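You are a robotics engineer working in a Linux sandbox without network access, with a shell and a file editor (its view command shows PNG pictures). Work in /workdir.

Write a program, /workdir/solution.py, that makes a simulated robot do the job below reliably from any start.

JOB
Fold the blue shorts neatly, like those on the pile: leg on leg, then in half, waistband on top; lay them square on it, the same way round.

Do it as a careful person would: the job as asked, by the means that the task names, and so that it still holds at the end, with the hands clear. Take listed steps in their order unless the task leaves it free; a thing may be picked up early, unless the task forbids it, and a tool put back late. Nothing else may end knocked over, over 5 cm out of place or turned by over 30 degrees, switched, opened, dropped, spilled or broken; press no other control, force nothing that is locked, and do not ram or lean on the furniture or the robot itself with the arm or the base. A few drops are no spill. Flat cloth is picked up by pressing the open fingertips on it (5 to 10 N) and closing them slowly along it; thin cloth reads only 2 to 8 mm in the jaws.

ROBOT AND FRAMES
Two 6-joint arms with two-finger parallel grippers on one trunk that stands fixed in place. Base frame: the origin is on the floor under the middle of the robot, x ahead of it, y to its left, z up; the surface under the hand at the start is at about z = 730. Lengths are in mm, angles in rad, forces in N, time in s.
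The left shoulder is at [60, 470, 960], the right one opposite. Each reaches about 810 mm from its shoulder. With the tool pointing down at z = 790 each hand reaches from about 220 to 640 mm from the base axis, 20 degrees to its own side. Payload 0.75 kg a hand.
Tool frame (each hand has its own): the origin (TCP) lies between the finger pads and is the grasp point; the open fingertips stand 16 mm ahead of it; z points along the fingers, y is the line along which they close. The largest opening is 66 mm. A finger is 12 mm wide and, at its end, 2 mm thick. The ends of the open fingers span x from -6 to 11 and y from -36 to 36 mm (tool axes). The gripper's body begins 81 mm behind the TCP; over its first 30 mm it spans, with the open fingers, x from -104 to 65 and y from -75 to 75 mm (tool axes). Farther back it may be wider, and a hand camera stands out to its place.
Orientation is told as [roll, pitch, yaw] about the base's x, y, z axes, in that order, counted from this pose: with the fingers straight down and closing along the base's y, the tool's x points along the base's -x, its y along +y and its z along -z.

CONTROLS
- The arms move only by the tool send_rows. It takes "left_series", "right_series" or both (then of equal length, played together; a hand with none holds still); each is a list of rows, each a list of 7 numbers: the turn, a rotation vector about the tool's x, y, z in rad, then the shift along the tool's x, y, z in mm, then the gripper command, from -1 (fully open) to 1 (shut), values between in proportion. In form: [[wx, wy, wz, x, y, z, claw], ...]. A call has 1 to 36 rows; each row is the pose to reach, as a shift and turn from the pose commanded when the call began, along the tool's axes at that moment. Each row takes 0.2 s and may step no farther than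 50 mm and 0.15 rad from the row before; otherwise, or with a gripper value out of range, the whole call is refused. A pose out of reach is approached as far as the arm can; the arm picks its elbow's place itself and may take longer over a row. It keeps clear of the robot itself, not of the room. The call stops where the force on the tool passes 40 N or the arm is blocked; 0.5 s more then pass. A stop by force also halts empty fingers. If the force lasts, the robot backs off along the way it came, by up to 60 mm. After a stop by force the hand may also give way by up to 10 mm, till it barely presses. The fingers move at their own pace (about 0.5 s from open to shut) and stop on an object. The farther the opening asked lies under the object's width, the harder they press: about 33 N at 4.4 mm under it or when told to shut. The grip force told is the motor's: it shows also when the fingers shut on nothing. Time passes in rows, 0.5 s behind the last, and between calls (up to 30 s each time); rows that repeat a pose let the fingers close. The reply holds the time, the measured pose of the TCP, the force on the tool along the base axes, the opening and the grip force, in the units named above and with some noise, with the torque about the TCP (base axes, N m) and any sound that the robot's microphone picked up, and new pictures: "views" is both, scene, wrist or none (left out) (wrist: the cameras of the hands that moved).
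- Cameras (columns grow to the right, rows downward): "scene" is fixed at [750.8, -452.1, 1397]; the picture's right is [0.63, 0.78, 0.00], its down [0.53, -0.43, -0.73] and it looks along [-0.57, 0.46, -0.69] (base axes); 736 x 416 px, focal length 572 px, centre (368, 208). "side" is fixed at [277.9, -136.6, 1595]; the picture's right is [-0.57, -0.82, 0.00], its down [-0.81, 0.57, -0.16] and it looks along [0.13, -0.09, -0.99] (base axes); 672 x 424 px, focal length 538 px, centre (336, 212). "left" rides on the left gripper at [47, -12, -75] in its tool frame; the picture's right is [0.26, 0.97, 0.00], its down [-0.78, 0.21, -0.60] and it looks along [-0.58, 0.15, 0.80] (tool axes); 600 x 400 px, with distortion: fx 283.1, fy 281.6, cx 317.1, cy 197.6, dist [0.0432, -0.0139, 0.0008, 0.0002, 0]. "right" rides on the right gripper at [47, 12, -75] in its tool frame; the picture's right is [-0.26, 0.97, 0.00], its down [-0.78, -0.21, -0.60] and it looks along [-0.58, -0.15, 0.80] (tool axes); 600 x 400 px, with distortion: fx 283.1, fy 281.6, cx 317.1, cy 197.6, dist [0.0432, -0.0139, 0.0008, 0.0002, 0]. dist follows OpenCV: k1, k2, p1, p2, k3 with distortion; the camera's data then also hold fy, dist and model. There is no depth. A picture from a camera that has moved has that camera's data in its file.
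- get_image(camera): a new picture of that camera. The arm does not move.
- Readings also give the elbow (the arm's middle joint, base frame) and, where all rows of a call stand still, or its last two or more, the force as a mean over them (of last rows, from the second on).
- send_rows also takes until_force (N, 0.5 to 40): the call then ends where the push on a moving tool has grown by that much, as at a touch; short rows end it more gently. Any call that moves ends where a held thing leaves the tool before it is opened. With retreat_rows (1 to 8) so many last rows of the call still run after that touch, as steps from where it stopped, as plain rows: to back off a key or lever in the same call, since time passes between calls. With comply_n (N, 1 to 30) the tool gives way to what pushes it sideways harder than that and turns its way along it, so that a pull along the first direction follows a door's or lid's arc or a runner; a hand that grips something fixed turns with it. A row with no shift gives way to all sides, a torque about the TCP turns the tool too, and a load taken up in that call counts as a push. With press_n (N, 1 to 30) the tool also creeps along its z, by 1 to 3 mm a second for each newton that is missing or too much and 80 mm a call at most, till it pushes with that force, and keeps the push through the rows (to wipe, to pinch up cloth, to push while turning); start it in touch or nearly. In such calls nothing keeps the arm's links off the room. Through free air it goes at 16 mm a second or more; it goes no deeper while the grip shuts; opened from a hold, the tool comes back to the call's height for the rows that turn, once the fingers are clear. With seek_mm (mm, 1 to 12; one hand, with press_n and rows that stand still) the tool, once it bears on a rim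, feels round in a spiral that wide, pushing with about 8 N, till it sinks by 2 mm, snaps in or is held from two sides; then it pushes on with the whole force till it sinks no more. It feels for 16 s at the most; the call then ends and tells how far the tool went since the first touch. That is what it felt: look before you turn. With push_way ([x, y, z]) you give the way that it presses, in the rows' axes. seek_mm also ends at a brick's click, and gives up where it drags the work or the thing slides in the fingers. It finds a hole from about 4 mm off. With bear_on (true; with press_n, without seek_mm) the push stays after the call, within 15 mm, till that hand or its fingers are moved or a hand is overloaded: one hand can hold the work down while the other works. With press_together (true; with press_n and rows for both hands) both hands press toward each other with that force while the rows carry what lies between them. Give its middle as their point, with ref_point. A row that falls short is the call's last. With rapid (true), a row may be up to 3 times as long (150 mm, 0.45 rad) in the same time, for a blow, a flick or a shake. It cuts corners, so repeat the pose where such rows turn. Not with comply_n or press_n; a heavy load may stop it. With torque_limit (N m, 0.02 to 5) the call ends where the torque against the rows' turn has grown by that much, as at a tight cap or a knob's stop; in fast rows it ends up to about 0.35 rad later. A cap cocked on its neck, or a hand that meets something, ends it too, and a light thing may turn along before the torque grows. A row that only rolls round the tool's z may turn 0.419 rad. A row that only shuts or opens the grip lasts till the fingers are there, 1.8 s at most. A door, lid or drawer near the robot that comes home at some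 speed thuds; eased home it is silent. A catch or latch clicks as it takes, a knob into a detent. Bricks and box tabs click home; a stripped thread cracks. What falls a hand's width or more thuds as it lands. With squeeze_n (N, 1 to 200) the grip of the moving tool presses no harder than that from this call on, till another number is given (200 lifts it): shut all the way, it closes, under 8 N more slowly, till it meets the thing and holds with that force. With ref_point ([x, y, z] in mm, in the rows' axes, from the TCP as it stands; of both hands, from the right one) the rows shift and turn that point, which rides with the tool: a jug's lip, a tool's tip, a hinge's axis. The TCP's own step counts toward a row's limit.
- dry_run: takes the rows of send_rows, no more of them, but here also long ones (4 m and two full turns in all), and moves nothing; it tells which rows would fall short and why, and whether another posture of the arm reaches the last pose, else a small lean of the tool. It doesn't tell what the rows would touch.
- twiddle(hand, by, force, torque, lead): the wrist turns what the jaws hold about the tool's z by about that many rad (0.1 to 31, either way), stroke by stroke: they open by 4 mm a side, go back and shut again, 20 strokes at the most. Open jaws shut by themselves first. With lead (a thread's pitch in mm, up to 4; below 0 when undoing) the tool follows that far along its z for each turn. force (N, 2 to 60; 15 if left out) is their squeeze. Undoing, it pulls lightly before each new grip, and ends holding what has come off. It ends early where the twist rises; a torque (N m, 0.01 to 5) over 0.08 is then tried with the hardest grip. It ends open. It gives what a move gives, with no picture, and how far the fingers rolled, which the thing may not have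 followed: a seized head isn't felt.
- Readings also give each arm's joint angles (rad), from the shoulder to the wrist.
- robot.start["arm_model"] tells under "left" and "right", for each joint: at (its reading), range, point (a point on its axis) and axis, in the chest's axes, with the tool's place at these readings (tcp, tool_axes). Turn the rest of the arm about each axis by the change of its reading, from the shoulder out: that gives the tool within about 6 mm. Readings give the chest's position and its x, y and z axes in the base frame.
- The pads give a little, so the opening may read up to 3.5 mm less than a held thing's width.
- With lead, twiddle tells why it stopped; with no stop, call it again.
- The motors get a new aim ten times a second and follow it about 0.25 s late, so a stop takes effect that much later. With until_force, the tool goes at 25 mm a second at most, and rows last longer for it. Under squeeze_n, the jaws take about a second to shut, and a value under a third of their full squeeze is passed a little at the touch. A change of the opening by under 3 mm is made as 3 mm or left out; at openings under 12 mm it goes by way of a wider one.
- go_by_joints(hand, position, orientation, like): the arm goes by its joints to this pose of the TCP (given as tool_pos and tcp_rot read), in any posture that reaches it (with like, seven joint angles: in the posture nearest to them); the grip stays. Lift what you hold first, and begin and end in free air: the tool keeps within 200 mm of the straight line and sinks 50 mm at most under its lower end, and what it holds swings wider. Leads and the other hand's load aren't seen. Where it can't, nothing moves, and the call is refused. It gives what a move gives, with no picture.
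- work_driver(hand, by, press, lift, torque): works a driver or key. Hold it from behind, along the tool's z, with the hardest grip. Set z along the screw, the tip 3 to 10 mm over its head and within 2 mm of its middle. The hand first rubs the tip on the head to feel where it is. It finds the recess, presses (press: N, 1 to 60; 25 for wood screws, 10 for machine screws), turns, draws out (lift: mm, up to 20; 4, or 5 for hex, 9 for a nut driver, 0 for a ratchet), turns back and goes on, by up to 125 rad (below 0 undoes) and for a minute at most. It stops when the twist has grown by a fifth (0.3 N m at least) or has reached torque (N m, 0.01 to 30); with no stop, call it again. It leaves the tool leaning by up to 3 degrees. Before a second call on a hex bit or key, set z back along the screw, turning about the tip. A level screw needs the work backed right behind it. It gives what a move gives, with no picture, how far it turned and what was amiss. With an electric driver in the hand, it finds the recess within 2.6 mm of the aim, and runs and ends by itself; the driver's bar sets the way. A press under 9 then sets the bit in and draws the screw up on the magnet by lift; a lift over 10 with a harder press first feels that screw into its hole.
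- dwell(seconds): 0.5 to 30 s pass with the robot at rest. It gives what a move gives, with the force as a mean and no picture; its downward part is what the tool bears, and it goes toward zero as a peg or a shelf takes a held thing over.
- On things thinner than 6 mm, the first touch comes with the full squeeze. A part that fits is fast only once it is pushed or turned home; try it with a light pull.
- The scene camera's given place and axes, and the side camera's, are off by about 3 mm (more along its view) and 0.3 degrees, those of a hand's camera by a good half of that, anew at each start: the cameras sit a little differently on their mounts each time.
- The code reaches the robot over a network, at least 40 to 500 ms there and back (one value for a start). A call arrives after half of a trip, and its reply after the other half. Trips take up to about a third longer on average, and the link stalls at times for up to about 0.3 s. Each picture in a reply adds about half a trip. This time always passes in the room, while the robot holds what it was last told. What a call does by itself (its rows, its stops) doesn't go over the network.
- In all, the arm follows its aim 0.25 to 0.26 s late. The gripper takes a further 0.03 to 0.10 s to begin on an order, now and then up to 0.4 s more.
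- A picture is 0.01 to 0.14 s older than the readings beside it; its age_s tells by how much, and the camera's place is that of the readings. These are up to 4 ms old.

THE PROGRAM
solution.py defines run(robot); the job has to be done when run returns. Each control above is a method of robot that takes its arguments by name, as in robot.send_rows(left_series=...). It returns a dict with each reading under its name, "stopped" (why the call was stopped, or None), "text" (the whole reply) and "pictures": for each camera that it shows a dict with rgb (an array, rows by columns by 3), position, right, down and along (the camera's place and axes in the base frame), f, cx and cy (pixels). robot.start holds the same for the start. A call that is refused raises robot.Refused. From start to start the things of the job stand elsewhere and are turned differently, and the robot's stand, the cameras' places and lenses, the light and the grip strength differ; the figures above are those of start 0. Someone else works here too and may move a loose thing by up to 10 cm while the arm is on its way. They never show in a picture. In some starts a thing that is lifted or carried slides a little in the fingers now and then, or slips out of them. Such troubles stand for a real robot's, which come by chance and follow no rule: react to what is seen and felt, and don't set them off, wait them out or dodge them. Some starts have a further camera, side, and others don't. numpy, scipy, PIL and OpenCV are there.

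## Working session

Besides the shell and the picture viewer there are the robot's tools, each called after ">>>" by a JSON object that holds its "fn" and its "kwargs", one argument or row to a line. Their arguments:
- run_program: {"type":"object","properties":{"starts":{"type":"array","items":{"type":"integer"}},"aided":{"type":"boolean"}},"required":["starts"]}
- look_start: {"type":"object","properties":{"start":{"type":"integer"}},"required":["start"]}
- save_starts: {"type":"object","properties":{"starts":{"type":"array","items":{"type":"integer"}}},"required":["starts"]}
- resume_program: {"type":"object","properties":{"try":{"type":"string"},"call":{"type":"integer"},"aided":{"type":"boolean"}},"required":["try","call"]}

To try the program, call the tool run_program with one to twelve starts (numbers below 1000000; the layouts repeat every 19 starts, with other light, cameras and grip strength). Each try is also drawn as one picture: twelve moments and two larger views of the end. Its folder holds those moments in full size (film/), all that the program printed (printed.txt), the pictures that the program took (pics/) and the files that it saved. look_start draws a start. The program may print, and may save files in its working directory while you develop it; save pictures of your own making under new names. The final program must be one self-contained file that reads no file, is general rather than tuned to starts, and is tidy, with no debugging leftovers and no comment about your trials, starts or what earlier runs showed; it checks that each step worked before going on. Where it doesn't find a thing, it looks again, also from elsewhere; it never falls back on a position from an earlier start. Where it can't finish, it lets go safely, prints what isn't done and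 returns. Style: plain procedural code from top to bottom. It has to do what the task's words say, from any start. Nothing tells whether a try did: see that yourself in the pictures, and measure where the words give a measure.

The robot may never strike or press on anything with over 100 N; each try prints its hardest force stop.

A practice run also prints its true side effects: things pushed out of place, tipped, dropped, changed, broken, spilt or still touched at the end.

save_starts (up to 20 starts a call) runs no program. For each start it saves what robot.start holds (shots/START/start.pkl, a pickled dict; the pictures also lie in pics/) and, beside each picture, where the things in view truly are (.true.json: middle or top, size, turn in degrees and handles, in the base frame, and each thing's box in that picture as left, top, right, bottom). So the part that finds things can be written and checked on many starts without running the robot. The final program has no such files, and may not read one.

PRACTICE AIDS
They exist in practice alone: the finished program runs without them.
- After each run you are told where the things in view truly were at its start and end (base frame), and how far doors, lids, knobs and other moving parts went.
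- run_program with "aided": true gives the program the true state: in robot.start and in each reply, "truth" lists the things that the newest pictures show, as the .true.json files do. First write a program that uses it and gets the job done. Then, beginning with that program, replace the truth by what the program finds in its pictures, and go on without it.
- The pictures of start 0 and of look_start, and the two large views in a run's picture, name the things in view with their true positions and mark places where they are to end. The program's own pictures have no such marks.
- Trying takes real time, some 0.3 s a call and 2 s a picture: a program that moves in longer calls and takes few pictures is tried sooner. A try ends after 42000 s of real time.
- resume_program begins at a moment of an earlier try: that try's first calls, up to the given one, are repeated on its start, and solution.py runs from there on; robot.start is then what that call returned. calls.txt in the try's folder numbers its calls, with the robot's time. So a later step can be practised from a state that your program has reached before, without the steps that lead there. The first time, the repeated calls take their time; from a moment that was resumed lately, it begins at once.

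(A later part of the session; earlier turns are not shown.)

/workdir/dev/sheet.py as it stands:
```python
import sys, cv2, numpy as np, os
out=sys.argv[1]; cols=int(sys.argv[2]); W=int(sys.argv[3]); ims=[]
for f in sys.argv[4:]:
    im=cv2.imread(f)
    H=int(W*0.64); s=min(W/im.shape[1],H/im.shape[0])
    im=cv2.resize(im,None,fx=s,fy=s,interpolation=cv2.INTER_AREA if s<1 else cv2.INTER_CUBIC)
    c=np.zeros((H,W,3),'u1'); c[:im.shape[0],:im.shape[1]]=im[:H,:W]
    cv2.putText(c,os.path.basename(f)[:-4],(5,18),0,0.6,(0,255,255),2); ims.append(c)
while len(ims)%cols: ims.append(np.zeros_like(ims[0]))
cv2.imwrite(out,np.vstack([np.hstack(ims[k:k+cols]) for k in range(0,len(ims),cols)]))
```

>>> {"fn": "run_program", "kwargs": {
  "starts": [0,4,3,15,1,12],
  "aided": true
}}

```text
start 0: the program crashed; ended at 104 s after 51 calls; force stops 0; side effects: wash shorts is still touched; picture: runs/010_start0/film.png
truly, at the start (base frame, mm): blue shorts middle [478.0, -110.0, 733.0], its own corners (two of the hem, then the upper outer ends) [[240.0, 207.0, 736.0], [240.0, -427.0, 736.0], [720.0, -308.0, 737.0], [719.0, 85.0, 740.0]], the middle of its top edge [720.0, -110.0, 732.0], 100% lying open; folded red shorts middle [492.0, -614.0, 754.0], turned -86.0 degrees; folded grey shorts middle [485.0, -614.0, 738.0], turned -89.0 degrees
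truly, at the end (base frame, mm): blue shorts middle [327.0, -10.0, 735.0], its own corners (two of the hem, then the upper outer ends) [[176.0, 188.0, 689.0], [202.0, 166.0, 659.0], [267.0, -200.0, 731.0], [270.0, -240.0, 741.0]], the middle of its top edge [457.0, -228.0, 738.0], 46% lying open; short hedge middle [457.0, 440.0, 746.0], turned -93.0 degrees; short hedge middle [405.0, 445.0, 746.0], turned -92.0 degrees; short hedge middle [509.0, 450.0, 746.0], turned -88.0 degrees; short hedge middle [561.0, 442.0, 746.0], turned -88.0 degrees
Traceback (most recent call last):
  File "solution.py", line 593, in run
    fold_half(robot, halved, pile, across, force)
    ~~~~~~~~~^^^^^^^^^^^^^^^^^^^^^^^^^^^^^^^^^^^^
  File "solution.py", line 562, in fold_half
    hover(robot, {hand: grips[hand]}, TABLE + 5); pinch(robot, hand, TABLE + 5, force, views="wrist")
                                                  ~~~~~^^^^^^^^^^^^^^^^^^^^^^^^^^^^^^^^^^^^^^^^^^^^^^
  File "solution.py", line 366, in pinch
    play(robot, {hand: [(tip, tool, opening)] * 4}, press_n=force, push_way=way, views=views and "wrist")
    ~~~~^^^^^^^^^^^^^^^^^^^^^^^^^^^^^^^^^^^^^^^^^^^^^^^^^^^^^^^^^^^^^^^^^^^^^^^^^^^^^^^^^^^^^^^^^^^^^^^^^
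  File "solution.py", line 307, in play
    reply = state["reply"] = robot.send_rows(**series, **options)
                             ~~~~~~~~~~~~~~~^^^^^^^^^^^^^^^^^^^^^
Refused: row 1 steps farther than a row can; nothing moved

start 4: the program crashed; ended at 87 s after 42 calls; force stops 0; side effects: none; picture: runs/010_start4/film.png
truly, at the start (base frame, mm): blue shorts middle [428.0, 40.0, 733.0], its own corners (two of the hem, then the upper outer ends) [[190.0, 357.0, 736.0], [190.0, -277.0, 736.0], [670.0, -158.0, 737.0], [669.0, 235.0, 740.0]], the middle of its top edge [670.0, 40.0, 732.0], 100% lying open; folded red shorts middle [373.0, -480.0, 754.0], turned -88.0 degrees; folded grey shorts middle [366.0, -481.0, 738.0], turned -90.0 degrees
truly, at the end (base frame, mm): blue shorts middle [330.0, -71.0, 738.0], its own corners (two of the hem, then the upper outer ends) [[251.0, 71.0, 752.0], [128.0, 13.0, 721.0], [291.0, -242.0, 734.0], [341.0, -311.0, 740.0]], the middle of its top edge [483.0, -254.0, 731.0], 49% lying open; folded red shorts middle [373.0, -480.0, 754.0], turned -88.0 degrees; folded grey shorts middle [366.0, -481.0, 738.0], turned -90.0 degrees; short hedge middle [355.0, 595.0, 746.0], turned -92.0 degrees; short hedge middle [407.0, 590.0, 746.0], turned -93.0 degrees
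Traceback (most recent call last):
  File "solution.py", line 593, in run
    fold_half(robot, halved, pile, across, force)
    ~~~~~~~~~^^^^^^^^^^^^^^^^^^^^^^^^^^^^^^^^^^^^
  File "solution.py", line 562, in fold_half
    hover(robot, {hand: grips[hand]}, TABLE + 5); pinch(robot, hand, TABLE + 5, force, views="wrist")
                                                  ~~~~~^^^^^^^^^^^^^^^^^^^^^^^^^^^^^^^^^^^^^^^^^^^^^^
  File "solution.py", line 366, in pinch
    play(robot, {hand: [(tip, tool, opening)] * 4}, press_n=force, push_way=way, views=views and "wrist")
    ~~~~^^^^^^^^^^^^^^^^^^^^^^^^^^^^^^^^^^^^^^^^^^^^^^^^^^^^^^^^^^^^^^^^^^^^^^^^^^^^^^^^^^^^^^^^^^^^^^^^^
  File "solution.py", line 307, in play
    reply = state["reply"] = robot.send_rows(**series, **options)
                             ~~~~~~~~~~~~~~~^^^^^^^^^^^^^^^^^^^^^
Refused: row 1 steps farther than a row can; nothing moved

start 3: the program crashed; ended at 86 s after 55 calls; force stops 0; side effects: wash shorts is still touched; picture: runs/010_start3/film.png
truly, at the start (base frame, mm): blue shorts middle [428.0, -60.0, 733.0], its own corners (two of the hem, then the upper outer ends) [[190.0, 257.0, 736.0], [190.0, -377.0, 736.0], [670.0, -258.0, 737.0], [669.0, 135.0, 740.0]], the middle of its top edge [670.0, -60.0, 732.0], 100% lying open; folded red shorts middle [404.0, -567.0, 754.0], turned -91.0 degrees
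truly, at the end (base frame, mm): blue shorts middle [329.0, -66.0, 738.0], its own corners (two of the hem, then the upper outer ends) [[247.0, 81.0, 743.0], [135.0, 1.0, 732.0], [283.0, -232.0, 732.0], [319.0, -295.0, 742.0]], the middle of its top edge [474.0, -249.0, 732.0], 46% lying open; short hedge middle [511.0, 492.0, 746.0], turned -88.0 degrees
Traceback (most recent call last):
  File "solution.py", line 593, in run
    fold_half(robot, halved, pile, across, force)
    ~~~~~~~~~^^^^^^^^^^^^^^^^^^^^^^^^^^^^^^^^^^^^
  File "solution.py", line 562, in fold_half
    hover(robot, {hand: grips[hand]}, TABLE + 5); pinch(robot, hand, TABLE + 5, force, views="wrist")
                                                  ~~~~~^^^^^^^^^^^^^^^^^^^^^^^^^^^^^^^^^^^^^^^^^^^^^^
  File "solution.py", line 366, in pinch
    play(robot, {hand: [(tip, tool, opening)] * 4}, press_n=force, push_way=way, views=views and "wrist")
    ~~~~^^^^^^^^^^^^^^^^^^^^^^^^^^^^^^^^^^^^^^^^^^^^^^^^^^^^^^^^^^^^^^^^^^^^^^^^^^^^^^^^^^^^^^^^^^^^^^^^^
  File "solution.py", line 307, in play
    reply = state["reply"] = robot.send_rows(**series, **options)
                             ~~~~~~~~~~~~~~~^^^^^^^^^^^^^^^^^^^^^
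Refused: row 1 steps farther than a row can; nothing moved

start 15: the program crashed; ended at 80 s after 42 calls; force stops 0; side effects: none; picture: runs/010_start15/film.png
truly, at the start (base frame, mm): blue shorts middle [428.0, -110.0, 733.0], its own corners (two of the hem, then the upper outer ends) [[190.0, 207.0, 736.0], [190.0, -427.0, 736.0], [670.0, -308.0, 737.0], [669.0, 85.0, 740.0]], the middle of its top edge [670.0, -110.0, 732.0], 100% lying open; folded red shorts middle [398.0, -656.0, 754.0], turned -91.0 degrees; folded grey shorts middle [389.0, -656.0, 738.0], turned -93.0 degrees
truly, at the end (base frame, mm): blue shorts middle [320.0, 32.0, 733.0], its own corners (two of the hem, then the upper outer ends) [[175.0, 214.0, 735.0], [147.0, 96.0, 586.0], [248.0, -207.0, 736.0], [566.0, -35.0, 739.0]], the middle of its top edge [444.0, -169.0, 732.0], 55% lying open; short hedge middle [355.0, 445.0, 746.0], turned -92.0 degrees; short hedge middle [407.0, 440.0, 746.0], turned -93.0 degrees; short hedge middle [459.0, 450.0, 746.0], turned -88.0 degrees; short hedge middle [511.0, 442.0, 746.0], turned -88.0 degrees; short hedge middle [563.0, 452.0, 746.0], turned -91.0 degrees
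Traceback (most recent call last):
  File "solution.py", line 593, in run
    fold_half(robot, halved, pile, across, force)
    ~~~~~~~~~^^^^^^^^^^^^^^^^^^^^^^^^^^^^^^^^^^^^
  File "solution.py", line 562, in fold_half
    hover(robot, {hand: grips[hand]}, TABLE + 5); pinch(robot, hand, TABLE + 5, force, views="wrist")
                                                  ~~~~~^^^^^^^^^^^^^^^^^^^^^^^^^^^^^^^^^^^^^^^^^^^^^^
  File "solution.py", line 366, in pinch
    play(robot, {hand: [(tip, tool, opening)] * 4}, press_n=force, push_way=way, views=views and "wrist")
    ~~~~^^^^^^^^^^^^^^^^^^^^^^^^^^^^^^^^^^^^^^^^^^^^^^^^^^^^^^^^^^^^^^^^^^^^^^^^^^^^^^^^^^^^^^^^^^^^^^^^^
  File "solution.py", line 307, in play
    reply = state["reply"] = robot.send_rows(**series, **options)
                             ~~~~~~~~~~~~~~~^^^^^^^^^^^^^^^^^^^^^
Refused: row 1 steps farther than a row can; nothing moved

start 1: the program crashed; ended at 94 s after 55 calls; force stops 0; side effects: wash shorts is still touched; picture: runs/010_start1/film.png
truly, at the start (base frame, mm): blue shorts middle [420.0, 82.0, 733.0], its own corners (two of the hem, then the upper outer ends) [[181.0, 398.0, 737.0], [183.0, -236.0, 736.0], [662.0, -115.0, 737.0], [660.0, 277.0, 741.0]], the middle of its top edge [662.0, 83.0, 732.0], 100% lying open
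truly, at the end (base frame, mm): blue shorts middle [322.0, -77.0, 739.0], its own corners (two of the hem, then the upper outer ends) [[197.0, 90.0, 749.0], [115.0, -20.0, 734.0], [292.0, -259.0, 733.0], [357.0, -304.0, 773.0]], the middle of its top edge [491.0, -254.0, 733.0], 44% lying open; folded grey shorts middle [353.0, -461.0, 738.0], turned -95.0 degrees; folded red shorts middle [361.0, -463.0, 754.0], turned -93.0 degrees
Traceback (most recent call last):
  File "solution.py", line 593, in run
    fold_half(robot, halved, pile, across, force)
    ~~~~~~~~~^^^^^^^^^^^^^^^^^^^^^^^^^^^^^^^^^^^^
  File "solution.py", line 562, in fold_half
    hover(robot, {hand: grips[hand]}, TABLE + 5); pinch(robot, hand, TABLE + 5, force, views="wrist")
                                                  ~~~~~^^^^^^^^^^^^^^^^^^^^^^^^^^^^^^^^^^^^^^^^^^^^^^
  File "solution.py", line 366, in pinch
    play(robot, {hand: [(tip, tool, opening)] * 4}, press_n=force, push_way=way, views=views and "wrist")
    ~~~~^^^^^^^^^^^^^^^^^^^^^^^^^^^^^^^^^^^^^^^^^^^^^^^^^^^^^^^^^^^^^^^^^^^^^^^^^^^^^^^^^^^^^^^^^^^^^^^^^
  File "solution.py", line 307, in play
    reply = state["reply"] = robot.send_rows(**series, **options)
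                             ~~~~~~~~~~~~~~~^^^^^^^^^^^^^^^^^^^^^
Refused: row 1 steps farther than a row can; nothing moved

start 12: the program crashed; ended at 49 s after 25 calls; force stops 0; side effects: none; picture: runs/010_start12/film.png
truly, at the start (base frame, mm): blue shorts middle [478.0, -60.0, 733.0], its own corners (two of the hem, then the upper outer ends) [[240.0, 257.0, 736.0], [240.0, -377.0, 736.0], [720.0, -258.0, 737.0], [719.0, 135.0, 740.0]], the middle of its top edge [720.0, -60.0, 732.0], 100% lying open
truly, at the end (base frame, mm): blue shorts middle [526.0, -38.0, 736.0], its own corners (two of the hem, then the upper outer ends) [[180.0, -89.0, 722.0], [654.0, -232.0, 746.0], [771.0, 77.0, 738.0], [415.0, 234.0, 738.0]], the middle of its top edge [600.0, 165.0, 732.0], 80% lying open; short hedge middle [457.0, 490.0, 746.0], turned -93.0 degrees; short hedge middle [405.0, 495.0, 746.0], turned -92.0 degrees; short hedge middle [509.0, 500.0, 746.0], turned -88.0 degrees; short hedge middle [561.0, 492.0, 746.0], turned -88.0 degrees; short hedge middle [613.0, 502.0, 746.0], turned -91.0 degrees; short hedge middle [665.0, 495.0, 746.0], turned -88.0 degrees
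Traceback (most recent call last):
  File "solution.py", line 590, in run
    goal, hands = turn_cw(robot, shorts, spot, two) if spot else turn_ccw(robot, shorts)
                                                                 ~~~~~~~~^^^^^^^^^^^^^^^
  File "solution.py", line 515, in turn_ccw
    pinch(robot, RIGHT, TABLE + 2, 7); pinch(robot, LEFT, TABLE + 2, 7)
    ~~~~~^^^^^^^^^^^^^^^^^^^^^^^^^^^^
  File "solution.py", line 366, in pinch
    play(robot, {hand: [(tip, tool, opening)] * 4}, press_n=force, push_way=way, views=views and "wrist")
    ~~~~^^^^^^^^^^^^^^^^^^^^^^^^^^^^^^^^^^^^^^^^^^^^^^^^^^^^^^^^^^^^^^^^^^^^^^^^^^^^^^^^^^^^^^^^^^^^^^^^^
  File "solution.py", line 307, in play
    reply = state["reply"] = robot.send_rows(**series, **options)
                             ~~~~~~~~~~~~~~~^^^^^^^^^^^^^^^^^^^^^
Refused: row 1 steps farther than a row can; nothing moved
```

View /workdir/runs/010_start0/film.png

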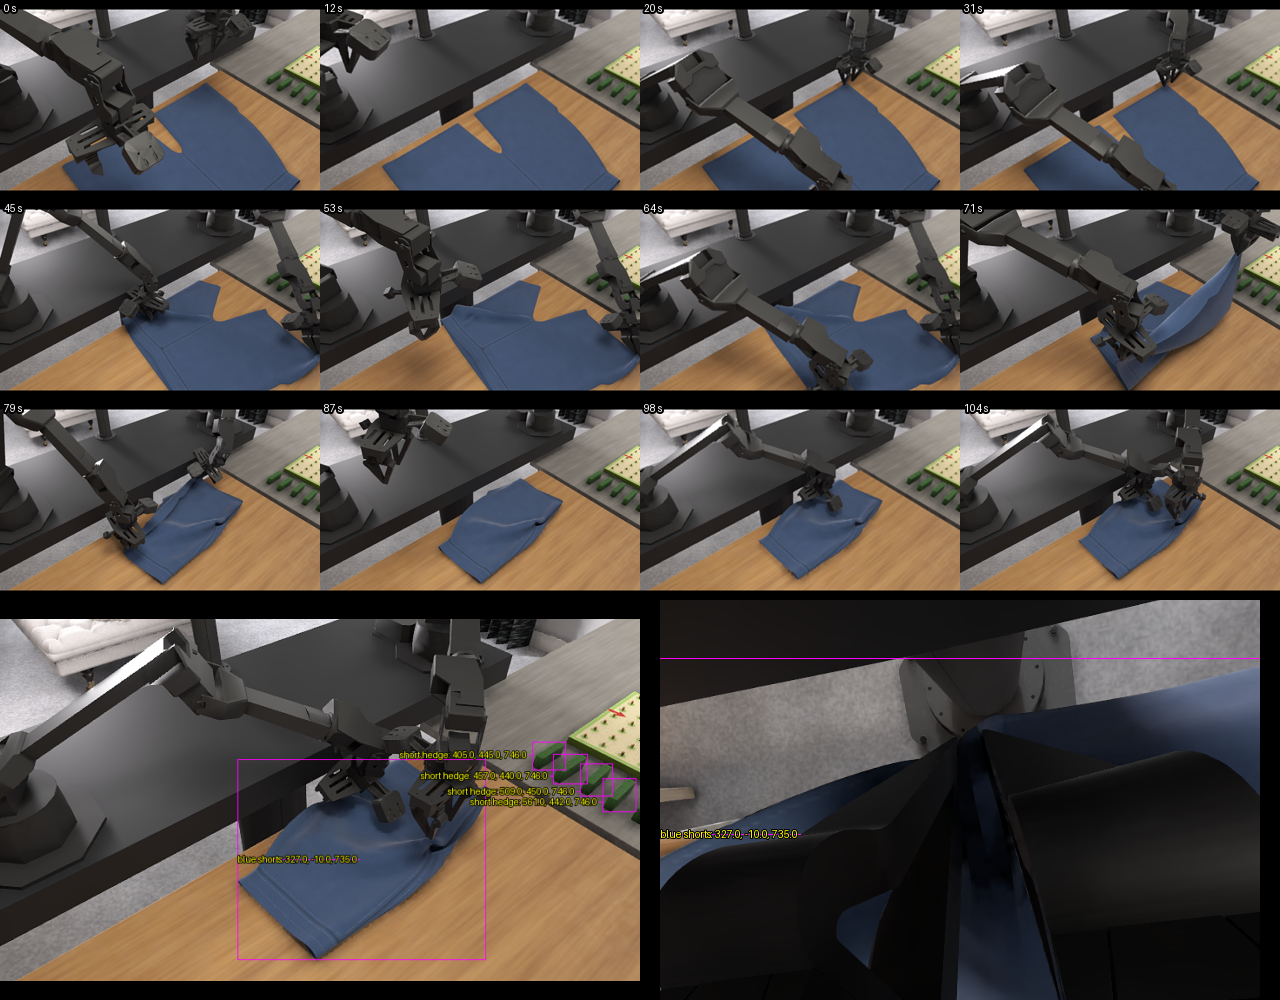

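```bash
cd /workdir && cut -c1-260 runs/010_start0/log.txt; ls runs/010_start0/pics
```

```text
[1] play t=2.1 real=8 | l [340 191 972] d=[ 0  1 -8] tilt=1 roll=0.1 Fz=0.4 w=65.9/0 | r [ 341 -188  972] d=[ 1  2 -8] tilt=1 roll=-0.9 Fz=-2.4 w=65.9/0
      T [[240, 207, 736], [240, -427, 736], [720, -308, 737], [719, 85, 740]] neck [ 720 -110  732] top 748.0
[2] play t=6.2 real=24 | l [556 229 982] d=[-4 -1  2] tilt=17 roll=17.0 Fz=-2.0 w=65.9/0 | r [ 558 -229  982] d=[-2  1  2] tilt=17 roll=-16.9 Fz=-4.0 w=65.9/0
[3] play t=9.2 real=35 | l [ 434  249 1088] d=[  4  -1 -12] tilt=1 roll=-1.2 Fz=-4.1 w=65.9/0 | r [ 431 -252 1091] d=[ 1 -2 -9] tilt=2 roll=0.7 Fz=-4.4 w=65.9/0
[4] play t=11.9 real=46 | l [ 295  430 1096] d=[ 5  0 -4] tilt=12 roll=-5.8 Fz=2.3 w=65.9/0 | r [ 295 -430 1099] d=[ 5  0 -1] tilt=11 roll=4.8 Fz=2.6 w=65.9/0
survey [ 243.6 -112.4    0.1] 0.5687883849647051 pile [ 494.8 -614.7] 4.566461411020719
[7] play t=19.8 real=74 | l [269 192 756] d=[-2  2  6] tilt=3 roll=-3.3 Fz=2.5 w=42.8/0 | r [ 613 -241  747] d=[-11   1  -3] tilt=7 roll=0.4 Fz=2.7 w=36.0/0
[8] play t=21.1 real=78 | l [272 187 752] d=[ 0 -2  2] tilt=3 roll=-3.1 Fz=1.5 w=42.8/0 | r [ 623 -239  750] d=[-1  3  0] tilt=8 roll=0.1 Fz=2.5 w=36.0/0
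[9] play t=22.3 real=83 | l [272 187 752] d=[ 1 -2  2] tilt=3 roll=-3.1 Fz=1.8 w=42.8/0 | r [ 623 -240  750] d=[0 2 0] tilt=8 roll=0.0 Fz=1.4 w=36.0/0
[10] play t=23.6 real=86 | r [ 623 -241  737] d=[-1  1  1] tilt=7 roll=0.0 Fz=2.1 w=36.0/0
[11] play t=25.2 real=111 | r [ 624 -241  729] d=[ 1  1 -7] tilt=8 roll=0.0 Fz=7.1 w=36.0/0
      T [[240, 207, 735], [242, -427, 735], [720, -308, 736], [719, 85, 740]] neck [ 720 -110  732] top 748.0
[12] play t=31.0 real=435 | r [ 629 -240  730] d=[ 5  2 -6] tilt=9 roll=-0.1 Fz=8.4 w=5.4/4
      T [[245, 202, 735], [252, -429, 733], [711, -305, 734], [720, 79, 741]] neck [ 720 -115  732] top 748.0
[13] play t=32.2 real=499 | l [272 188 737] d=[ 0 -2  1] tilt=3 roll=-2.7 Fz=3.1 w=42.8/0
[14] play t=33.9 real=547 | l [272 187 732] d=[ 1 -3 -4] tilt=3 roll=-2.9 Fz=22.0 w=43.6/2
      T [[245, 201, 734], [252, -429, 733], [711, -305, 734], [720, 79, 741]] neck [ 720 -115  732] top 748.0
[15] play t=35.8 real=617 | l [274 183 733] d=[ 3 -7 -3] tilt=4 roll=-3.5 Fz=9.7 w=3.2/33
      T [[255, 185, 734], [252, -429, 733], [711, -305, 734], [720, 79, 741]] neck [ 720 -115  732] top 749.0
[16] play t=40.0 real=772 | l [551 304 747] d=[-2 -5  7] tilt=1 roll=0.5 Fz=1.8 w=2.5/33 | r [ 424 -232  731] d=[ 4 -2 -9] tilt=1 roll=0.5 Fz=0.7 w=2.9/33
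      T [[537, 317, 747], [195, -186, 607], [421, -337, 735], [728, -106, 741]] neck [ 578 -229  732] top 774.0
[18] play t=44.8 real=908 | l [726 192 758] d=[-1 -2 18] tilt=48 roll=41.0 Fz=2.8 w=2.5/32 | r [ 263 -105  735] d=[ 4 -2 -5] tilt=2 roll=1.9 Fz=2.0 w=2.9/33
      T [[721, 207, 754], [210, 124, 566], [186, -180, 734], [567, -229, 741]] neck [ 374 -212  732] top 775.0
[20] play t=47.7 real=998 | r [ 258 -108  805] d=[ -1  -5 -20] tilt=1 roll=0.5 Fz=-4.7 w=29.9/0
      T [[720, 207, 753], [210, 124, 566], [183, -185, 729], [567, -229, 741]] neck [ 375 -212  732] top 763.0
[21] play t=52.8 real=1104 | r [ 404 -331  990] d=[  4  -1 -10] tilt=7 roll=4.4 Fz=-4.6 w=65.9/0
      T [[720, 207, 751], [209, 124, 566], [183, -185, 728], [567, -229, 741]] neck [ 375 -212  732] top 762.0
turned [425.8 269.3 -96.5] [434.2 258.2 -97. ]
KEEP turned after call 23
[24] play t=56.7 real=1176 | r [ 558 -208  743] d=[ 1 -1 -7] tilt=2 roll=2.4 Fz=2.6 w=43.9/0
      T [[719, 207, 750], [209, 124, 566], [183, -185, 728], [567, -229, 741]] neck [ 375 -212  732] top 762.0
[25] play t=57.9 real=1201 | r [ 558 -207  743] d=[ 1  0 -7] tilt=2 roll=2.3 Fz=0.0 w=43.9/0
[26] play t=59.1 real=1229 | r [ 556 -206  743] d=[-1  1 -7] tilt=3 roll=2.9 Fz=-1.4 w=43.9/0
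[27] play t=60.4 real=1249 | r [ 558 -206  740] d=[0 1 4] tilt=2 roll=2.3 Fz=0.7 w=43.9/0
      T [[719, 207, 749], [209, 124, 566], [183, -185, 728], [567, -229, 741]] neck [ 375 -212  732] top 762.0
[28] play t=62.0 real=1272 | r [ 558 -205  730] d=[ 1  2 -6] tilt=2 roll=2.2 Fz=3.2 w=43.9/0
      T [[719, 207, 749], [209, 124, 566], [183, -185, 728], [566, -229, 740]] neck [ 375 -212  732] top 762.0
[29] play t=64.1 real=1319 | r [ 560 -204  729] d=[ 2  3 -7] tilt=2 roll=2.0 Fz=9.9 w=2.9/33
      T [[719, 207, 749], [209, 124, 567], [188, -190, 733], [557, -225, 739]] neck [ 377 -212  732] top 764.0
[30] play t=67.0 real=1406 | l [737 204 921] d=[ -2  -6 -24] tilt=43 roll=37.8 Fz=-4.5 w=2.5/34 | r [ 624 -209  812] d=[-10   2 -30] tilt=11 roll=-8.5 Fz=-4.4 w=2.9/33
      T [[733, 219, 919], [186, 162, 659], [281, -205, 737], [620, -231, 820]] neck [ 466 -218  732] top 930.0
bottom [488.  221.1 -89.4] 379.09629383574827
[32] play t=71.3 real=1536 | l [ 489  191 1001] d=[  0  -3 -14] tilt=2 roll=-1.7 Fz=-4.5 w=2.5/33 | r [ 492 -236  881] d=[ -1   1 -19] tilt=1 roll=1.1 Fz=-1.8 w=2.9/33
      T [[485, 205, 1002], [186, 165, 664], [278, -205, 736], [490, -256, 890]] neck [ 462 -224  732] top 1017.0
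bottom [488.8 220.2 -90. ] 381.26631112648806
[34] play t=76.4 real=1670 | l [213 188 802] d=[-1 -4  2] tilt=22 roll=-21.1 Fz=0.8 w=2.5/33 | r [ 330 -236  787] d=[6 2 2] tilt=2 roll=-0.9 Fz=2.6 w=2.9/33
      T [[209, 201, 803], [187, 166, 664], [277, -205, 735], [329, -257, 794]] neck [ 462 -225  731] top 817.0
bottom [490.2 219.2 -90.3] 381.7603960601466
KEEP landing after call 35
[36] play t=79.1 real=1773 | l [197 192 746] d=[-1  0  2] tilt=30 roll=-29.0 Fz=3.2 w=2.5/33 | r [ 322 -236  745] d=[6 2 1] tilt=2 roll=-0.7 Fz=2.8 w=2.9/33
      T [[193, 205, 746], [184, 166, 665], [277, -205, 735], [321, -256, 752]] neck [ 462 -225  731] top 770.0
[38] play t=81.3 real=1835 | l [199 192 743] d=[ 1 -1 -1] tilt=31 roll=-29.4 Fz=2.5 w=2.5/34 | r [ 315 -238  743] d=[-1  0 -1] tilt=0 roll=-0.3 Fz=1.8 w=2.9/33
      T [[195, 205, 744], [184, 166, 665], [274, -204, 734], [313, -258, 751]] neck [ 460 -229  731] top 770.0
[39] play t=83.3 real=1904 | l [195 194 814] d=[ -4   2 -15] tilt=32 roll=-30.5 Fz=-5.5 w=30.2/0 | r [ 309 -243  819] d=[ -7  -5 -10] tilt=2 roll=1.0 Fz=-3.5 w=29.5/0
      T [[180, 199, 707], [193, 166, 662], [274, -204, 733], [301, -257, 749]] neck [ 460 -228  731] top 770.0
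[40] play t=85.9 real=1933 | l [ 294  326 1071] d=[-6 -4 -9] tilt=10 roll=-3.3 Fz=-3.5 w=65.9/0 | r [ 302 -331 1071] d=[ 2 -1 -9] tilt=11 roll=0.9 Fz=-5.1 w=65.9/0
      T [[180, 199, 707], [190, 166, 662], [274, -204, 732], [301, -257, 749]] neck [ 460 -228  731] top 770.0
halved [452.1 236.5 -85.7] [454.7 235.3 -86.4]
KEEP halved after call 42
[43] play t=90.8 real=1957 | r [199  12 740] d=[ -3  -5 -13] tilt=27 roll=-1.2 Fz=1.8 w=52.9/0
      T [[180, 199, 707], [191, 166, 662], [274, -204, 732], [301, -257, 749]] neck [ 460 -228  731] top 770.0
[44] play t=92.1 real=2001 | r [196  15 746] d=[-6 -2 -7] tilt=29 roll=-0.7 Fz=1.5 w=52.9/0
      T [[180, 199, 707], [190, 166, 662], [274, -204, 732], [301, -257, 749]] neck [ 460 -228  731] top 770.0
[45] play t=93.3 real=2021 | r [201  18 752] d=[-1  1 -1] tilt=29 roll=0.0 Fz=2.6 w=52.9/0
[46] play t=94.6 real=2041 | r [202  16 738] d=[ 0 -1 -1] tilt=30 roll=-0.2 Fz=2.4 w=52.9/0
      T [[180, 199, 707], [191, 166, 662], [274, -204, 732], [301, -257, 749]] neck [ 460 -228  731] top 770.0
[47] play t=96.2 real=2082 | r [201  17 726] d=[ -1   0 -13] tilt=30 roll=-0.1 Fz=7.2 w=53.3/1
      T [[181, 199, 700], [201, 168, 660], [274, -204, 732], [295, -256, 742]] neck [ 460 -228  731] top 769.0
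[48] play t=98.4 real=2134 | r [198  21 723] d=[ -4   4 -16] tilt=30 roll=0.6 Fz=10.3 w=8.6/33
      T [[175, 188, 689], [201, 165, 659], [267, -200, 731], [271, -241, 741]] neck [ 458 -228  737] top 767.0
[49] play t=102.8 real=2247 | l [439  43 814] d=[-7 11 61] tilt=0 roll=0.1 Fz=0.4 w=54.0/0
      T [[176, 188, 689], [202, 166, 659], [267, -200, 731], [271, -240, 741]] neck [ 457 -228  738] top 767.0
      TEXT left hand out of reach, approached as far as the arm can: row 17 (row 17: the arm would meet the other arm; short by 17.0 mm and 0.087 rad)
[50] play t=103.9 real=2267 | l [439  43 814] d=[ 0  0 75] tilt=0 roll=0.1 Fz=-0.7 w=54.0/0
      T [[176, 188, 689], [202, 166, 659], [267, -200, 731], [270, -240, 741]] neck [ 457 -228  738] top 767.0
      TEXT left hand out of reach, approached as far as the arm can: row 1 (row 1: the arm would meet the other arm; short by 37.0 mm and 0.0 rad)
000_left.json
000_left.png
000_right.json
000_right.png
000_scene.json
000_scene.png
000_side.json
000_side.png
001_left.json
001_left.png
001_right.json
001_right.png
002_left.json
002_left.png
002_right.json
002_right.png
004_left.json
004_left.png
004_right.json
004_right.png
005_left.json
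005_left.png
005_right.json
005_right.png
007_scene.json
007_scene.png
008_side.json
008_side.png
019_left.json
019_left.png
020_left.json
020_left.png
021_left.json
021_left.png
021_right.json
021_right.png
021_scene.json
021_scene.png
022_side.json
022_side.png
023_left.json
023_left.png
023_right.json
023_right.png
023_scene.json
023_scene.png
024_side.json
024_side.png
026_right.json
026_right.png
028_scene.json
028_scene.png
029_side.json
029_side.png
035_right.json
035_right.png
036_right.json
036_right.png
038_left.json
038_left.png
038_right.json
038_right.png
038_scene.json
038_scene.png
039_side.json
039_side.png
040_left.json
040_left.png
040_right.json
040_right.png
040_scene.json
040_scene.png
041_side.json
041_side.png
042_left.json
042_left.png
042_right.json
042_right.png
042_scene.json
042_scene.png
043_side.json
043_side.png
044_left.json
044_left.png
044_right.json
044_right.png
044_scene.json
044_scene.png
045_side.json
045_side.png
048_left.json
048_left.png
048_right.json
048_right.png
050_scene.json
050_scene.png
051_side.json
051_side.png
057_right.json
057_right.png
058_right.json
058_right.png
```

```bash
cd /workdir && python dev/sheet.py pics/s.png 4 480 runs/010_start0/pics/0{22,24,29,39,41,43,45,51}_side.png $(ls runs/010_start4/pics/*_side.png | tail -n +3); for k in 4 3 15 1 12; do echo == $k; grep -E "^(turned|bottom|halved|survey)|TEXT|STOP" runs/010_start$k/log.txt | cut -c1-200; done
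```

```text
== 4
survey [193.8  37.8  -0.2] 0.5050433588198577 pile [ 371.3 -480.2] 2.357621552755498
turned [338.5 235.8 -86.4] [434.2 258.2 -97. ]
bottom [368.2 202.  -68.7] 308.52552568628744
bottom [377.3 195.7 -70.8] 309.2604080706096
      TEXT left hand out of reach, approached as far as the arm can: row 15 (row 15: the arm would meet the robot's body; short by 20.0 mm and 0.122 rad)
bottom [377.9 194.  -71.4] 304.8688242506931
      TEXT left hand out of reach, approached as far as the arm can: row 1 (row 1: the arm would meet the robot's body; short by 25.0 mm and 0.052 rad)
halved [421.3 188.2 -78.3] [446.2 182.7 -83. ]
      TEXT right hand out of reach, approached as far as the arm can: row 15 (row 15: the arm would meet the robot's body; short by 22.0 mm and 0.122 rad)
      TEXT right hand out of reach, approached as far as the arm can: row 1 (row 1: the arm would meet the robot's body; short by 41.0 mm and 0.0 rad)
== 3
survey [189.  -59.4  -0.1] 0.4788881330307125 pile [ 399.6 -565. ] -1.252352419969226
turned [410.6 244.8 -94.4] [434.2 258.2 -97. ]
bottom [364.3 199.7 -69. ] 291.56474409640134
bottom [373.5 198.1 -70.8] 291.23358322830836
      TEXT left hand out of reach, approached as far as the arm can: row 14 (row 14: the arm would meet the robot's body; short by 4.0 mm and 0.035 rad)
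bottom [374.1 196.4 -71.2] 288.76461001999536
      TEXT left hand out of reach, approached as far as the arm can: row 1 (row 1: the arm would meet the robot's body; short by 24.0 mm and 0.07 rad)
halved [416.2 193.4 -78.1] [447.9 188.8 -83.5]
      TEXT left hand out of reach, approached as far as the arm can: row 13 (row 13: the arm would meet the other arm; short by 29.0 mm and 0.14 rad) | the right forearm leant on something, up to 8 N
      TEXT left hand out of reach, approached as far as the arm can: row 1 (row 1: the arm would meet the other arm; short by 35.0 mm and 0.0 rad) | the right forearm leant on something, up to 8 N
== 15
survey [ 188.3 -108.3   -0.4] 0.5479928372878065 pile [ 388.6 -654.3] -1.0332980421138795
turned [333.8 303.3 -77.7] [434.2 258.2 -97. ]
      TEXT right hand out of reach, approached as far as the arm can: row 8 (row 8: joint 2 at its end (1 is at the shoulder); short by 9.0 mm and 0.017 rad)
      TEXT right hand out of reach, approached as far as the arm can: row 2 (row 2: joint 2 at its end (1 is at the shoulder); short by 12.0 mm and 0.0 rad)
      TEXT right hand out of reach, approached as far as the arm can: row 1 (row 1: joint 2 at its end (1 is at the shoulder); short by 34.0 mm and 0.0 rad)
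      TEXT right hand out of reach, approached as far as the arm can: row 1 (row 1: joint 2 at its end (1 is at the shoulder); short by 23.0 mm and 0.017 rad)
      TEXT right hand out of reach, approached as far as the arm can: row 1 (row 1: joint 2 at its end (1 is at the shoulder); short by 10.0 mm and 0.035 rad)
bottom [433.3 205.5 -85.6] 321.2880327681067
bottom [434.3 203.5 -85.5] 316.22776601683796
      TEXT left hand out of reach, approached as far as the arm can: row 16 (row 16: the arm would meet the robot's body; short by 13.0 mm and 0.087 rad)
bottom [436.1 203.3 -85.7] 319.07522623983203
      TEXT left hand out of reach, approached as far as the arm can: row 1 (row 1: the arm would meet the robot's body; short by 21.0 mm and 0.035 rad)
halved [368.3 311.4 -65. ] [365.9 316.3 -65. ]
      TEXT right hand out of reach, approached as far as the arm can: row 14 (row 14: the arm would meet the robot's body; short by 12.0 mm and 0.052 rad)
      TEXT right hand out of reach, approached as far as the arm can: row 1 (row 1: the arm would meet the robot's body; short by 28.0 mm and 0.0 rad)
== 1
survey [184.3  81.5  -0.3] 0.5595624404166809 pile [ 357.4 -462.1] -2.3807828487823874
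turned [363.5 227.4 -89. ] [434.2 258.2 -97. ]
bottom [354.9 193.2 -67.8] 324.2298567374695
bottom [360.6 189.1 -69.4] 322.86994285625286
      TEXT left hand out of reach, approached as far as the arm can: row 15 (row 15: the arm would meet the robot's body; short by 17.0 mm and 0.105 rad)
bottom [362.1 187.1 -69.9] 322.0077638815561
      TEXT left hand out of reach, approached as far as the arm can: row 1 (row 1: the arm would meet the robot's body; short by 26.0 mm and 0.052 rad)
halved [406.5 188.3 -74.5] [421.4 186.4 -79.5]
      TEXT left hand out of reach, approached as far as the arm can: row 12 (row 12: the arm would meet the other arm; short by 25.0 mm and 0.122 rad) | the right forearm leant on something, up to 7 N
      TEXT left hand out of reach, approached as far as the arm can: row 1 (row 1: the arm would meet the other arm; short by 33.0 mm and 0.0 rad) | the right forearm leant on something, up to 7 N
== 12
survey [242.3 -59.6  -0.2] 0.5029573230705668 pile [ 453.2 -581.9] -0.9156322214686333
      TEXT right hand out of reach, approached as far as the arm can: row 15 (row 15: the arm can't take that pose from this posture; short by 4.0 mm and 0.052 rad)
      TEXT right hand out of reach, approached as far as the arm can: row 11 (row 11: the arm would meet the robot's body; short by 21.0 mm and 0.017 rad)
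      TEXT right hand out of reach, approached as far as the arm can: row 1 (row 1: the arm would meet the robot's body; short by 23.0 mm and 0.0 rad)
```

View /workdir/pics/s.png

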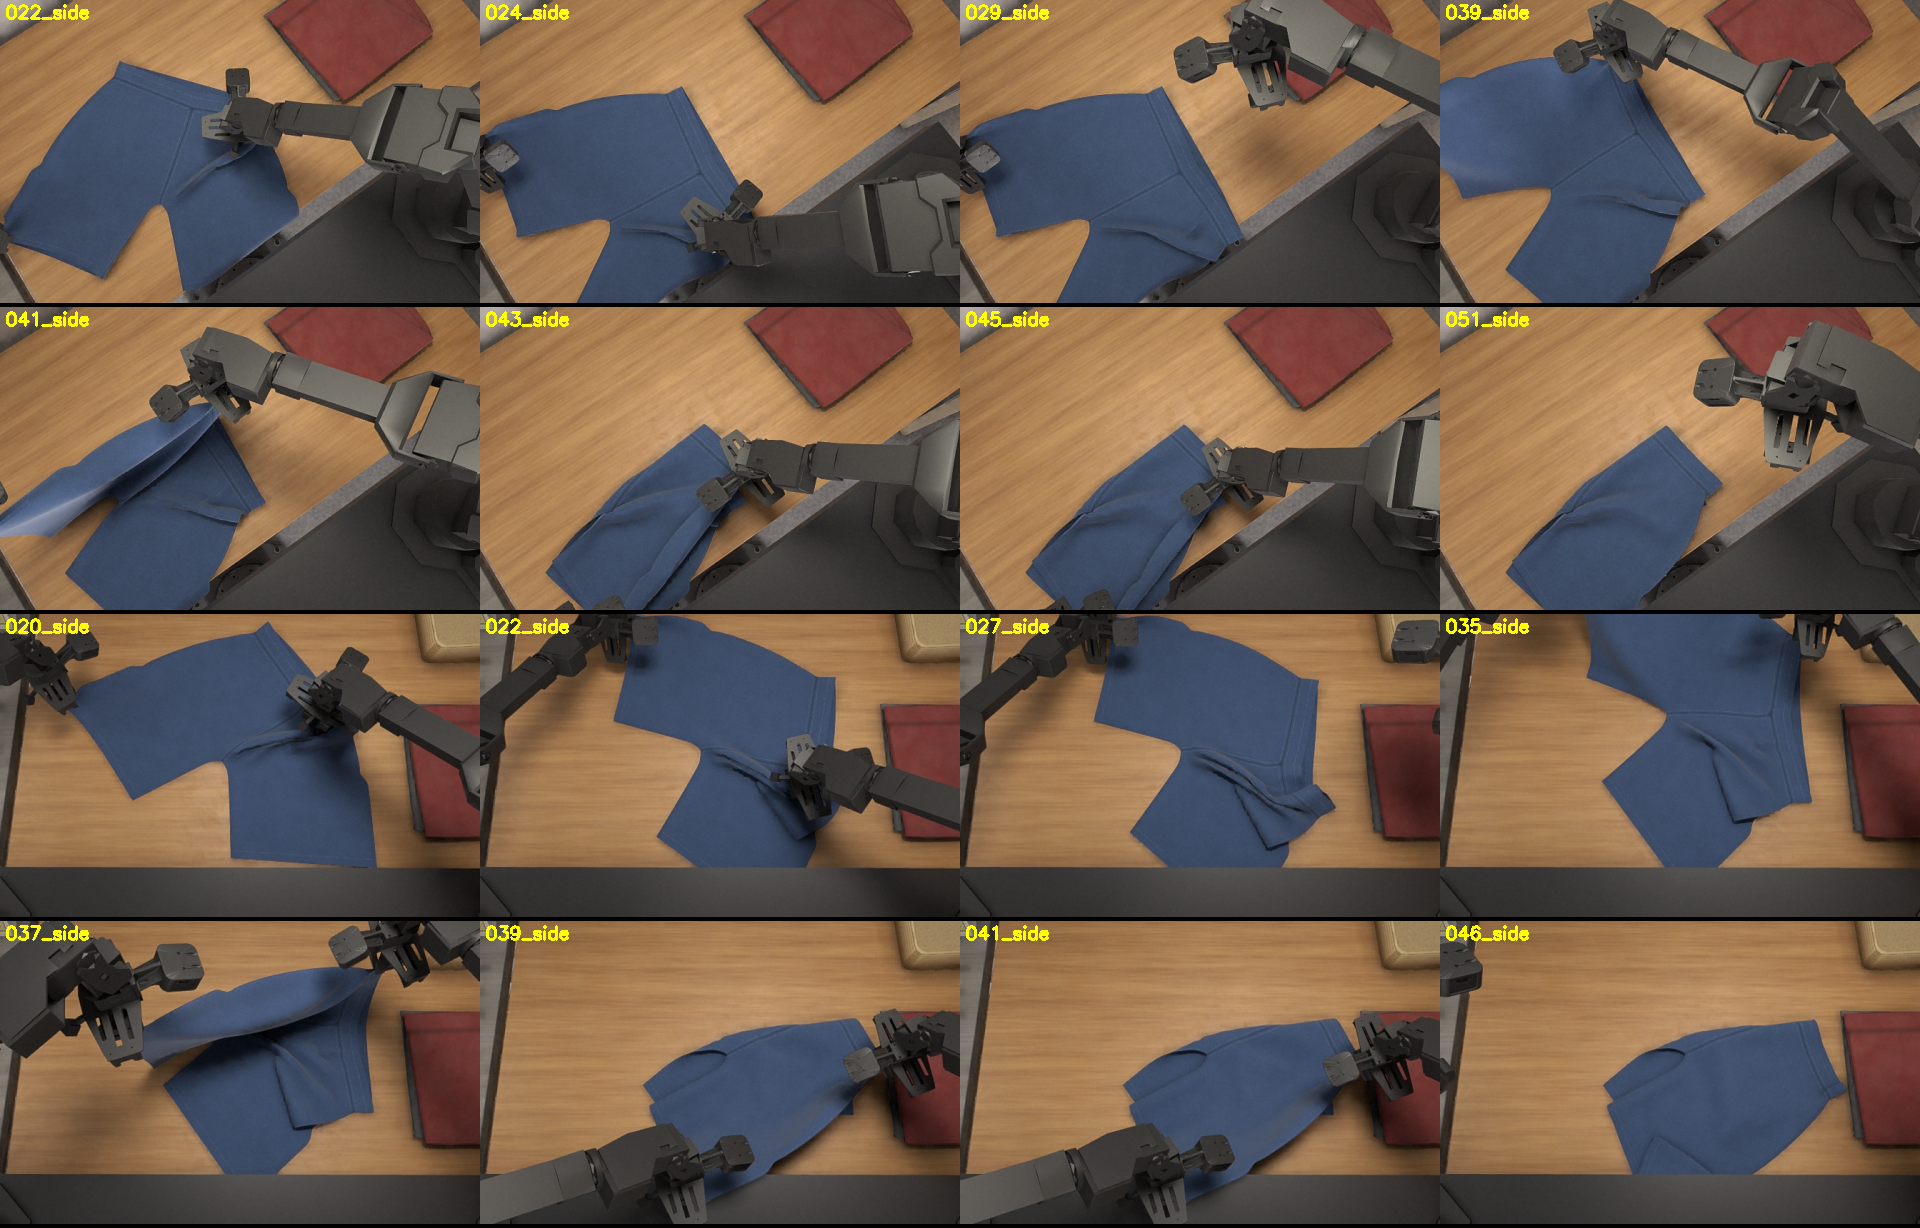

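```bash
cd /workdir && which gcc cc g++ clang tcc; ls runs; cat dev/f1.py | head -80; for d in runs/009_start*; do echo $d $(ls $d/pics | grep -E "scene.png|side.png" | tr '\n' ' '); done
```

```text
002_start13
003_start4
004_start1
004_start4
004_start8
005_start1
005_start3
005_start4
005_start8
006_start0
006_start12
006_start4
006_start8
007_start12
007_start15
007_start4
007_start8
009_start0
009_start15
009_start3
009_start4
010_start0
010_start1
010_start12
010_start15
010_start3
010_start4


def look(robot, *posts):
    shots = [shot for post in posts for shot in hand_shots(robot, post)]
    return [make_view(*shot) for shot in shots + fixed_shots(robot)]


def leg_gap(view, guess):
    """The middle of the gap between the hems' inner corners, and its width."""
    us, ns = np.arange(-60.0, 90, 2), np.arange(-110.0, 110)
    points = world(guess, grid(us, ns))
    blue, wood = (sample(view, view[colour], points, TABLE + 2) > 0.5 for colour in ("blue", "wood"))
    rows = []
    for u, blues, woods in zip(us, blue, wood):
        cells = np.flatnonzero(blues)
        gaps = [(ns[a], ns[b]) for a, b in zip(cells, cells[1:]) if b - a < 90 and woods[a:b].any() and blues[max(a - 8, 0):a].all() and blues[b:b + 8].all()]
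        if gaps:
            rows.append((u, *min(gaps, key=lambda gap: abs(sum(gap)))))
    if len(rows) < 8:
        return None, 0.0
    rows = np.array(rows)
    hem = rows[1, 0] - 2
    right, left = np.median(rows[(rows[:, 0] > hem + 12) & (rows[:, 0] < hem + 40), 1:], axis=0)
    return np.r_[world(guess, (hem, (left + right) / 2)), guess[2]], left - right


def swing_round(robot, shorts, pile, join):
    angle = np.radians(42)
    goal = np.array([max(285.0, shorts[0] + 50), shorts[1] + 5, angle])
    spots = {LEFT: np.array([370.0, 225.0]), RIGHT: np.array([max(45.0, 258 - shorts[0]), -62.0])}
    yaws = {LEFT: -0.45, RIGHT: 0.0}
    hover(robot, {hand: (world(shorts, spots[hand]), shorts[2] + yaws[hand], 40.0) for hand in HANDS}, TABLE + 2)
    for hand in (RIGHT, LEFT):
        pinch(robot, hand, TABLE + 2, 7)
    poses = [shorts + share * (goal - shorts) + np.sin(np.pi * share) * np.array([15, 15, 0]) for share in np.linspace(0, 1, 9)]
    carry(robot, {hand: [(at_height(world(pose, spots[hand]), TABLE + 10), pose[2] + yaws[hand]) for pose in poses] for hand in HANDS}, 25, hold=1, views="wrist")
    carry(robot, {RIGHT: [(at_height(world(goal, spots[RIGHT] + [0, join]), TABLE + 10), angle)]}, 15, hold=1, views="wrist")
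    release(robot, HANDS)
    return goal


def fold_legs(robot, shorts, force, opening):
    views = look(robot, {LEFT: ((430, 330, 1080), -0.6, -0.1), RIGHT: ((290, -330, 1080), 0.6, -0.2)})
    found = search(views, "blue", SPREAD, TABLE + 3, shorts[2] + np.arange(-0.4, 0.41, 0.04))
    shorts = refine(edge_points(views, "blue", TABLE + 3), SPREAD, found, lambda u, n: u > 230)
    P("turned", found * [1, 1, 57.3], shorts * [1, 1, 57.3], "neck", world(shorts, (478, 0)))
    keep("turned", shorts=shorts)
    angle = shorts[2]; skew = -0.3
    hover(robot, {LEFT: (world(shorts, (458, 0)), angle + skew, opening), RIGHT: (world(shorts, (20, 20)), angle, 66.0)}, TABLE + 2, 45)
    move(robot, {LEFT: [(at_height(world(shorts, (458, 0)), TABLE + 18),)]}, hold=1); settle(robot, [LEFT])
    pinch(robot, LEFT, TABLE + 3, force, views="wrist")
    play(robot, {RIGHT: [state["plan"][RIGHT]]}, views="wrist")
    gap, width = leg_gap(make_view(RIGHT, state["reply"]), shorts)
    P("gap", gap, width, None if gap is None else local(shorts, gap[:2]))
    if gap is None:
        gap = np.r_[world(shorts, (0, 30)), angle]
    move(robot, {RIGHT: [(at_height(world(gap, (22, 0)), TABLE + 18),)]}, hold=1); settle(robot, [RIGHT], 1.5)
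    pinch(robot, RIGHT, TABLE + 2, force, views="wrist")
    waist, hem = where(LEFT)[0], where(RIGHT)[0]
    span = np.linalg.norm(waist - hem) - 3

    def station(middle, way, waist_up, hem_up):
        half = np.sqrt(span ** 2 - (waist_up - hem_up) ** 2) / 2 * unit(way)
        return {LEFT: (at_height(middle + half, TABLE + waist_up), way + skew), RIGHT: (at_height(middle - half, TABLE + hem_up), way)}

    way = np.radians(68); across = unit(way + np.pi / 2)
    first, last = (waist + hem)[:2] / 2, np.array([268.0, -150.0]) + span / 2 * unit(way)
    for stations in ([(first, angle, 25, 30), (first, angle, 100, 130)], [(first + [30, -20], angle + 0.2, 250, 330), (last - 320 * across, way, 250, 330)],
                     [(last - 300 * across, way, 200, 285), (last - 230 * across, way, 165, 235)], [(last - 110 * across, way, 85, 115), (last, way, 12, 12)]):
        carry(robot, {hand: [station(*s)[hand] for s in stations] for hand in HANDS}, 30, hold=1, views="both"); snap(robot)
    release(robot, HANDS, 40)
    views = look(robot, {LEFT: ((330, 330, 1080), -0.9, -0.1), RIGHT: ((290, -330, 1080), 0.6, -0.2)})
    found = search(views, "blue", HALVED, TABLE + 4, way + np.arange(-0.4, 0.41, 0.04))
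    halved = refine(edge_points(views, "blue", TABLE + 4), HALVED, found)
    P("halved", found * [1, 1, 57.3], halved * [1, 1, 57.3])
    return halved
runs/009_start0 000_scene.png 000_side.png 007_scene.png 008_side.png 028_scene.png 029_side.png 051_scene.png 052_side.png 053_scene.png 054_side.png 055_scene.png 056_side.png 057_scene.png 058_side.png 062_scene.png 063_side.png 071_scene.png 072_side.png 073_scene.png 074_side.png
runs/009_start15 000_scene.png 000_side.png 007_scene.png 008_side.png 027_scene.png 028_side.png 048_scene.png 049_side.png 050_scene.png 051_side.png 052_scene.png 053_side.png 054_scene.png 055_side.png 059_scene.png 060_side.png 068_scene.png 069_side.png 070_scene.png 071_side.png
runs/009_start3 000_scene.png 000_side.png 006_scene.png 007_side.png 027_scene.png 028_side.png 048_scene.png 049_side.png 050_scene.png 051_side.png 052_scene.png 053_side.png 054_scene.png 055_side.png 059_scene.png 060_side.png 066_scene.png 067_side.png 068_scene.png 069_side.png
runs/009_start4 000_scene.png 000_side.png 007_scene.png 008_side.png 025_scene.png 026_side.png 042_scene.png 043_side.png 044_scene.png 045_side.png 046_scene.png 047_side.png 048_scene.png 049_side.png 053_scene.png 054_side.png 060_scene.png 061_side.png 062_scene.png 063_side.pngwhich: no gcc in (/usr/local/sbin:/usr/local/bin:/usr/sbin:/usr/bin:/sbin:/bin)
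which: no cc in (/usr/local/sbin:/usr/local/bin:/usr/sbin:/usr/bin:/sbin:/bin)
which: no g++ in (/usr/local/sbin:/usr/local/bin:/usr/sbin:/usr/bin:/sbin:/bin)
which: no clang in (/usr/local/sbin:/usr/local/bin:/usr/sbin:/usr/bin:/sbin:/bin)
which: no tcc in (/usr/local/sbin:/usr/local/bin:/usr/sbin:/usr/bin:/sbin:/bin)
```

```bash
cd /workdir && python dev/sheet.py pics/s.png 4 480 runs/009_start0/pics/0{51,53,55,57}_scene.png runs/009_start0/pics/0{52,54,58,63}_side.png runs/009_start3/pics/0{48,50,52,54}_scene.png runs/009_start3/pics/0{49,51,55,60}_side.png
```

```text
(no output)
```

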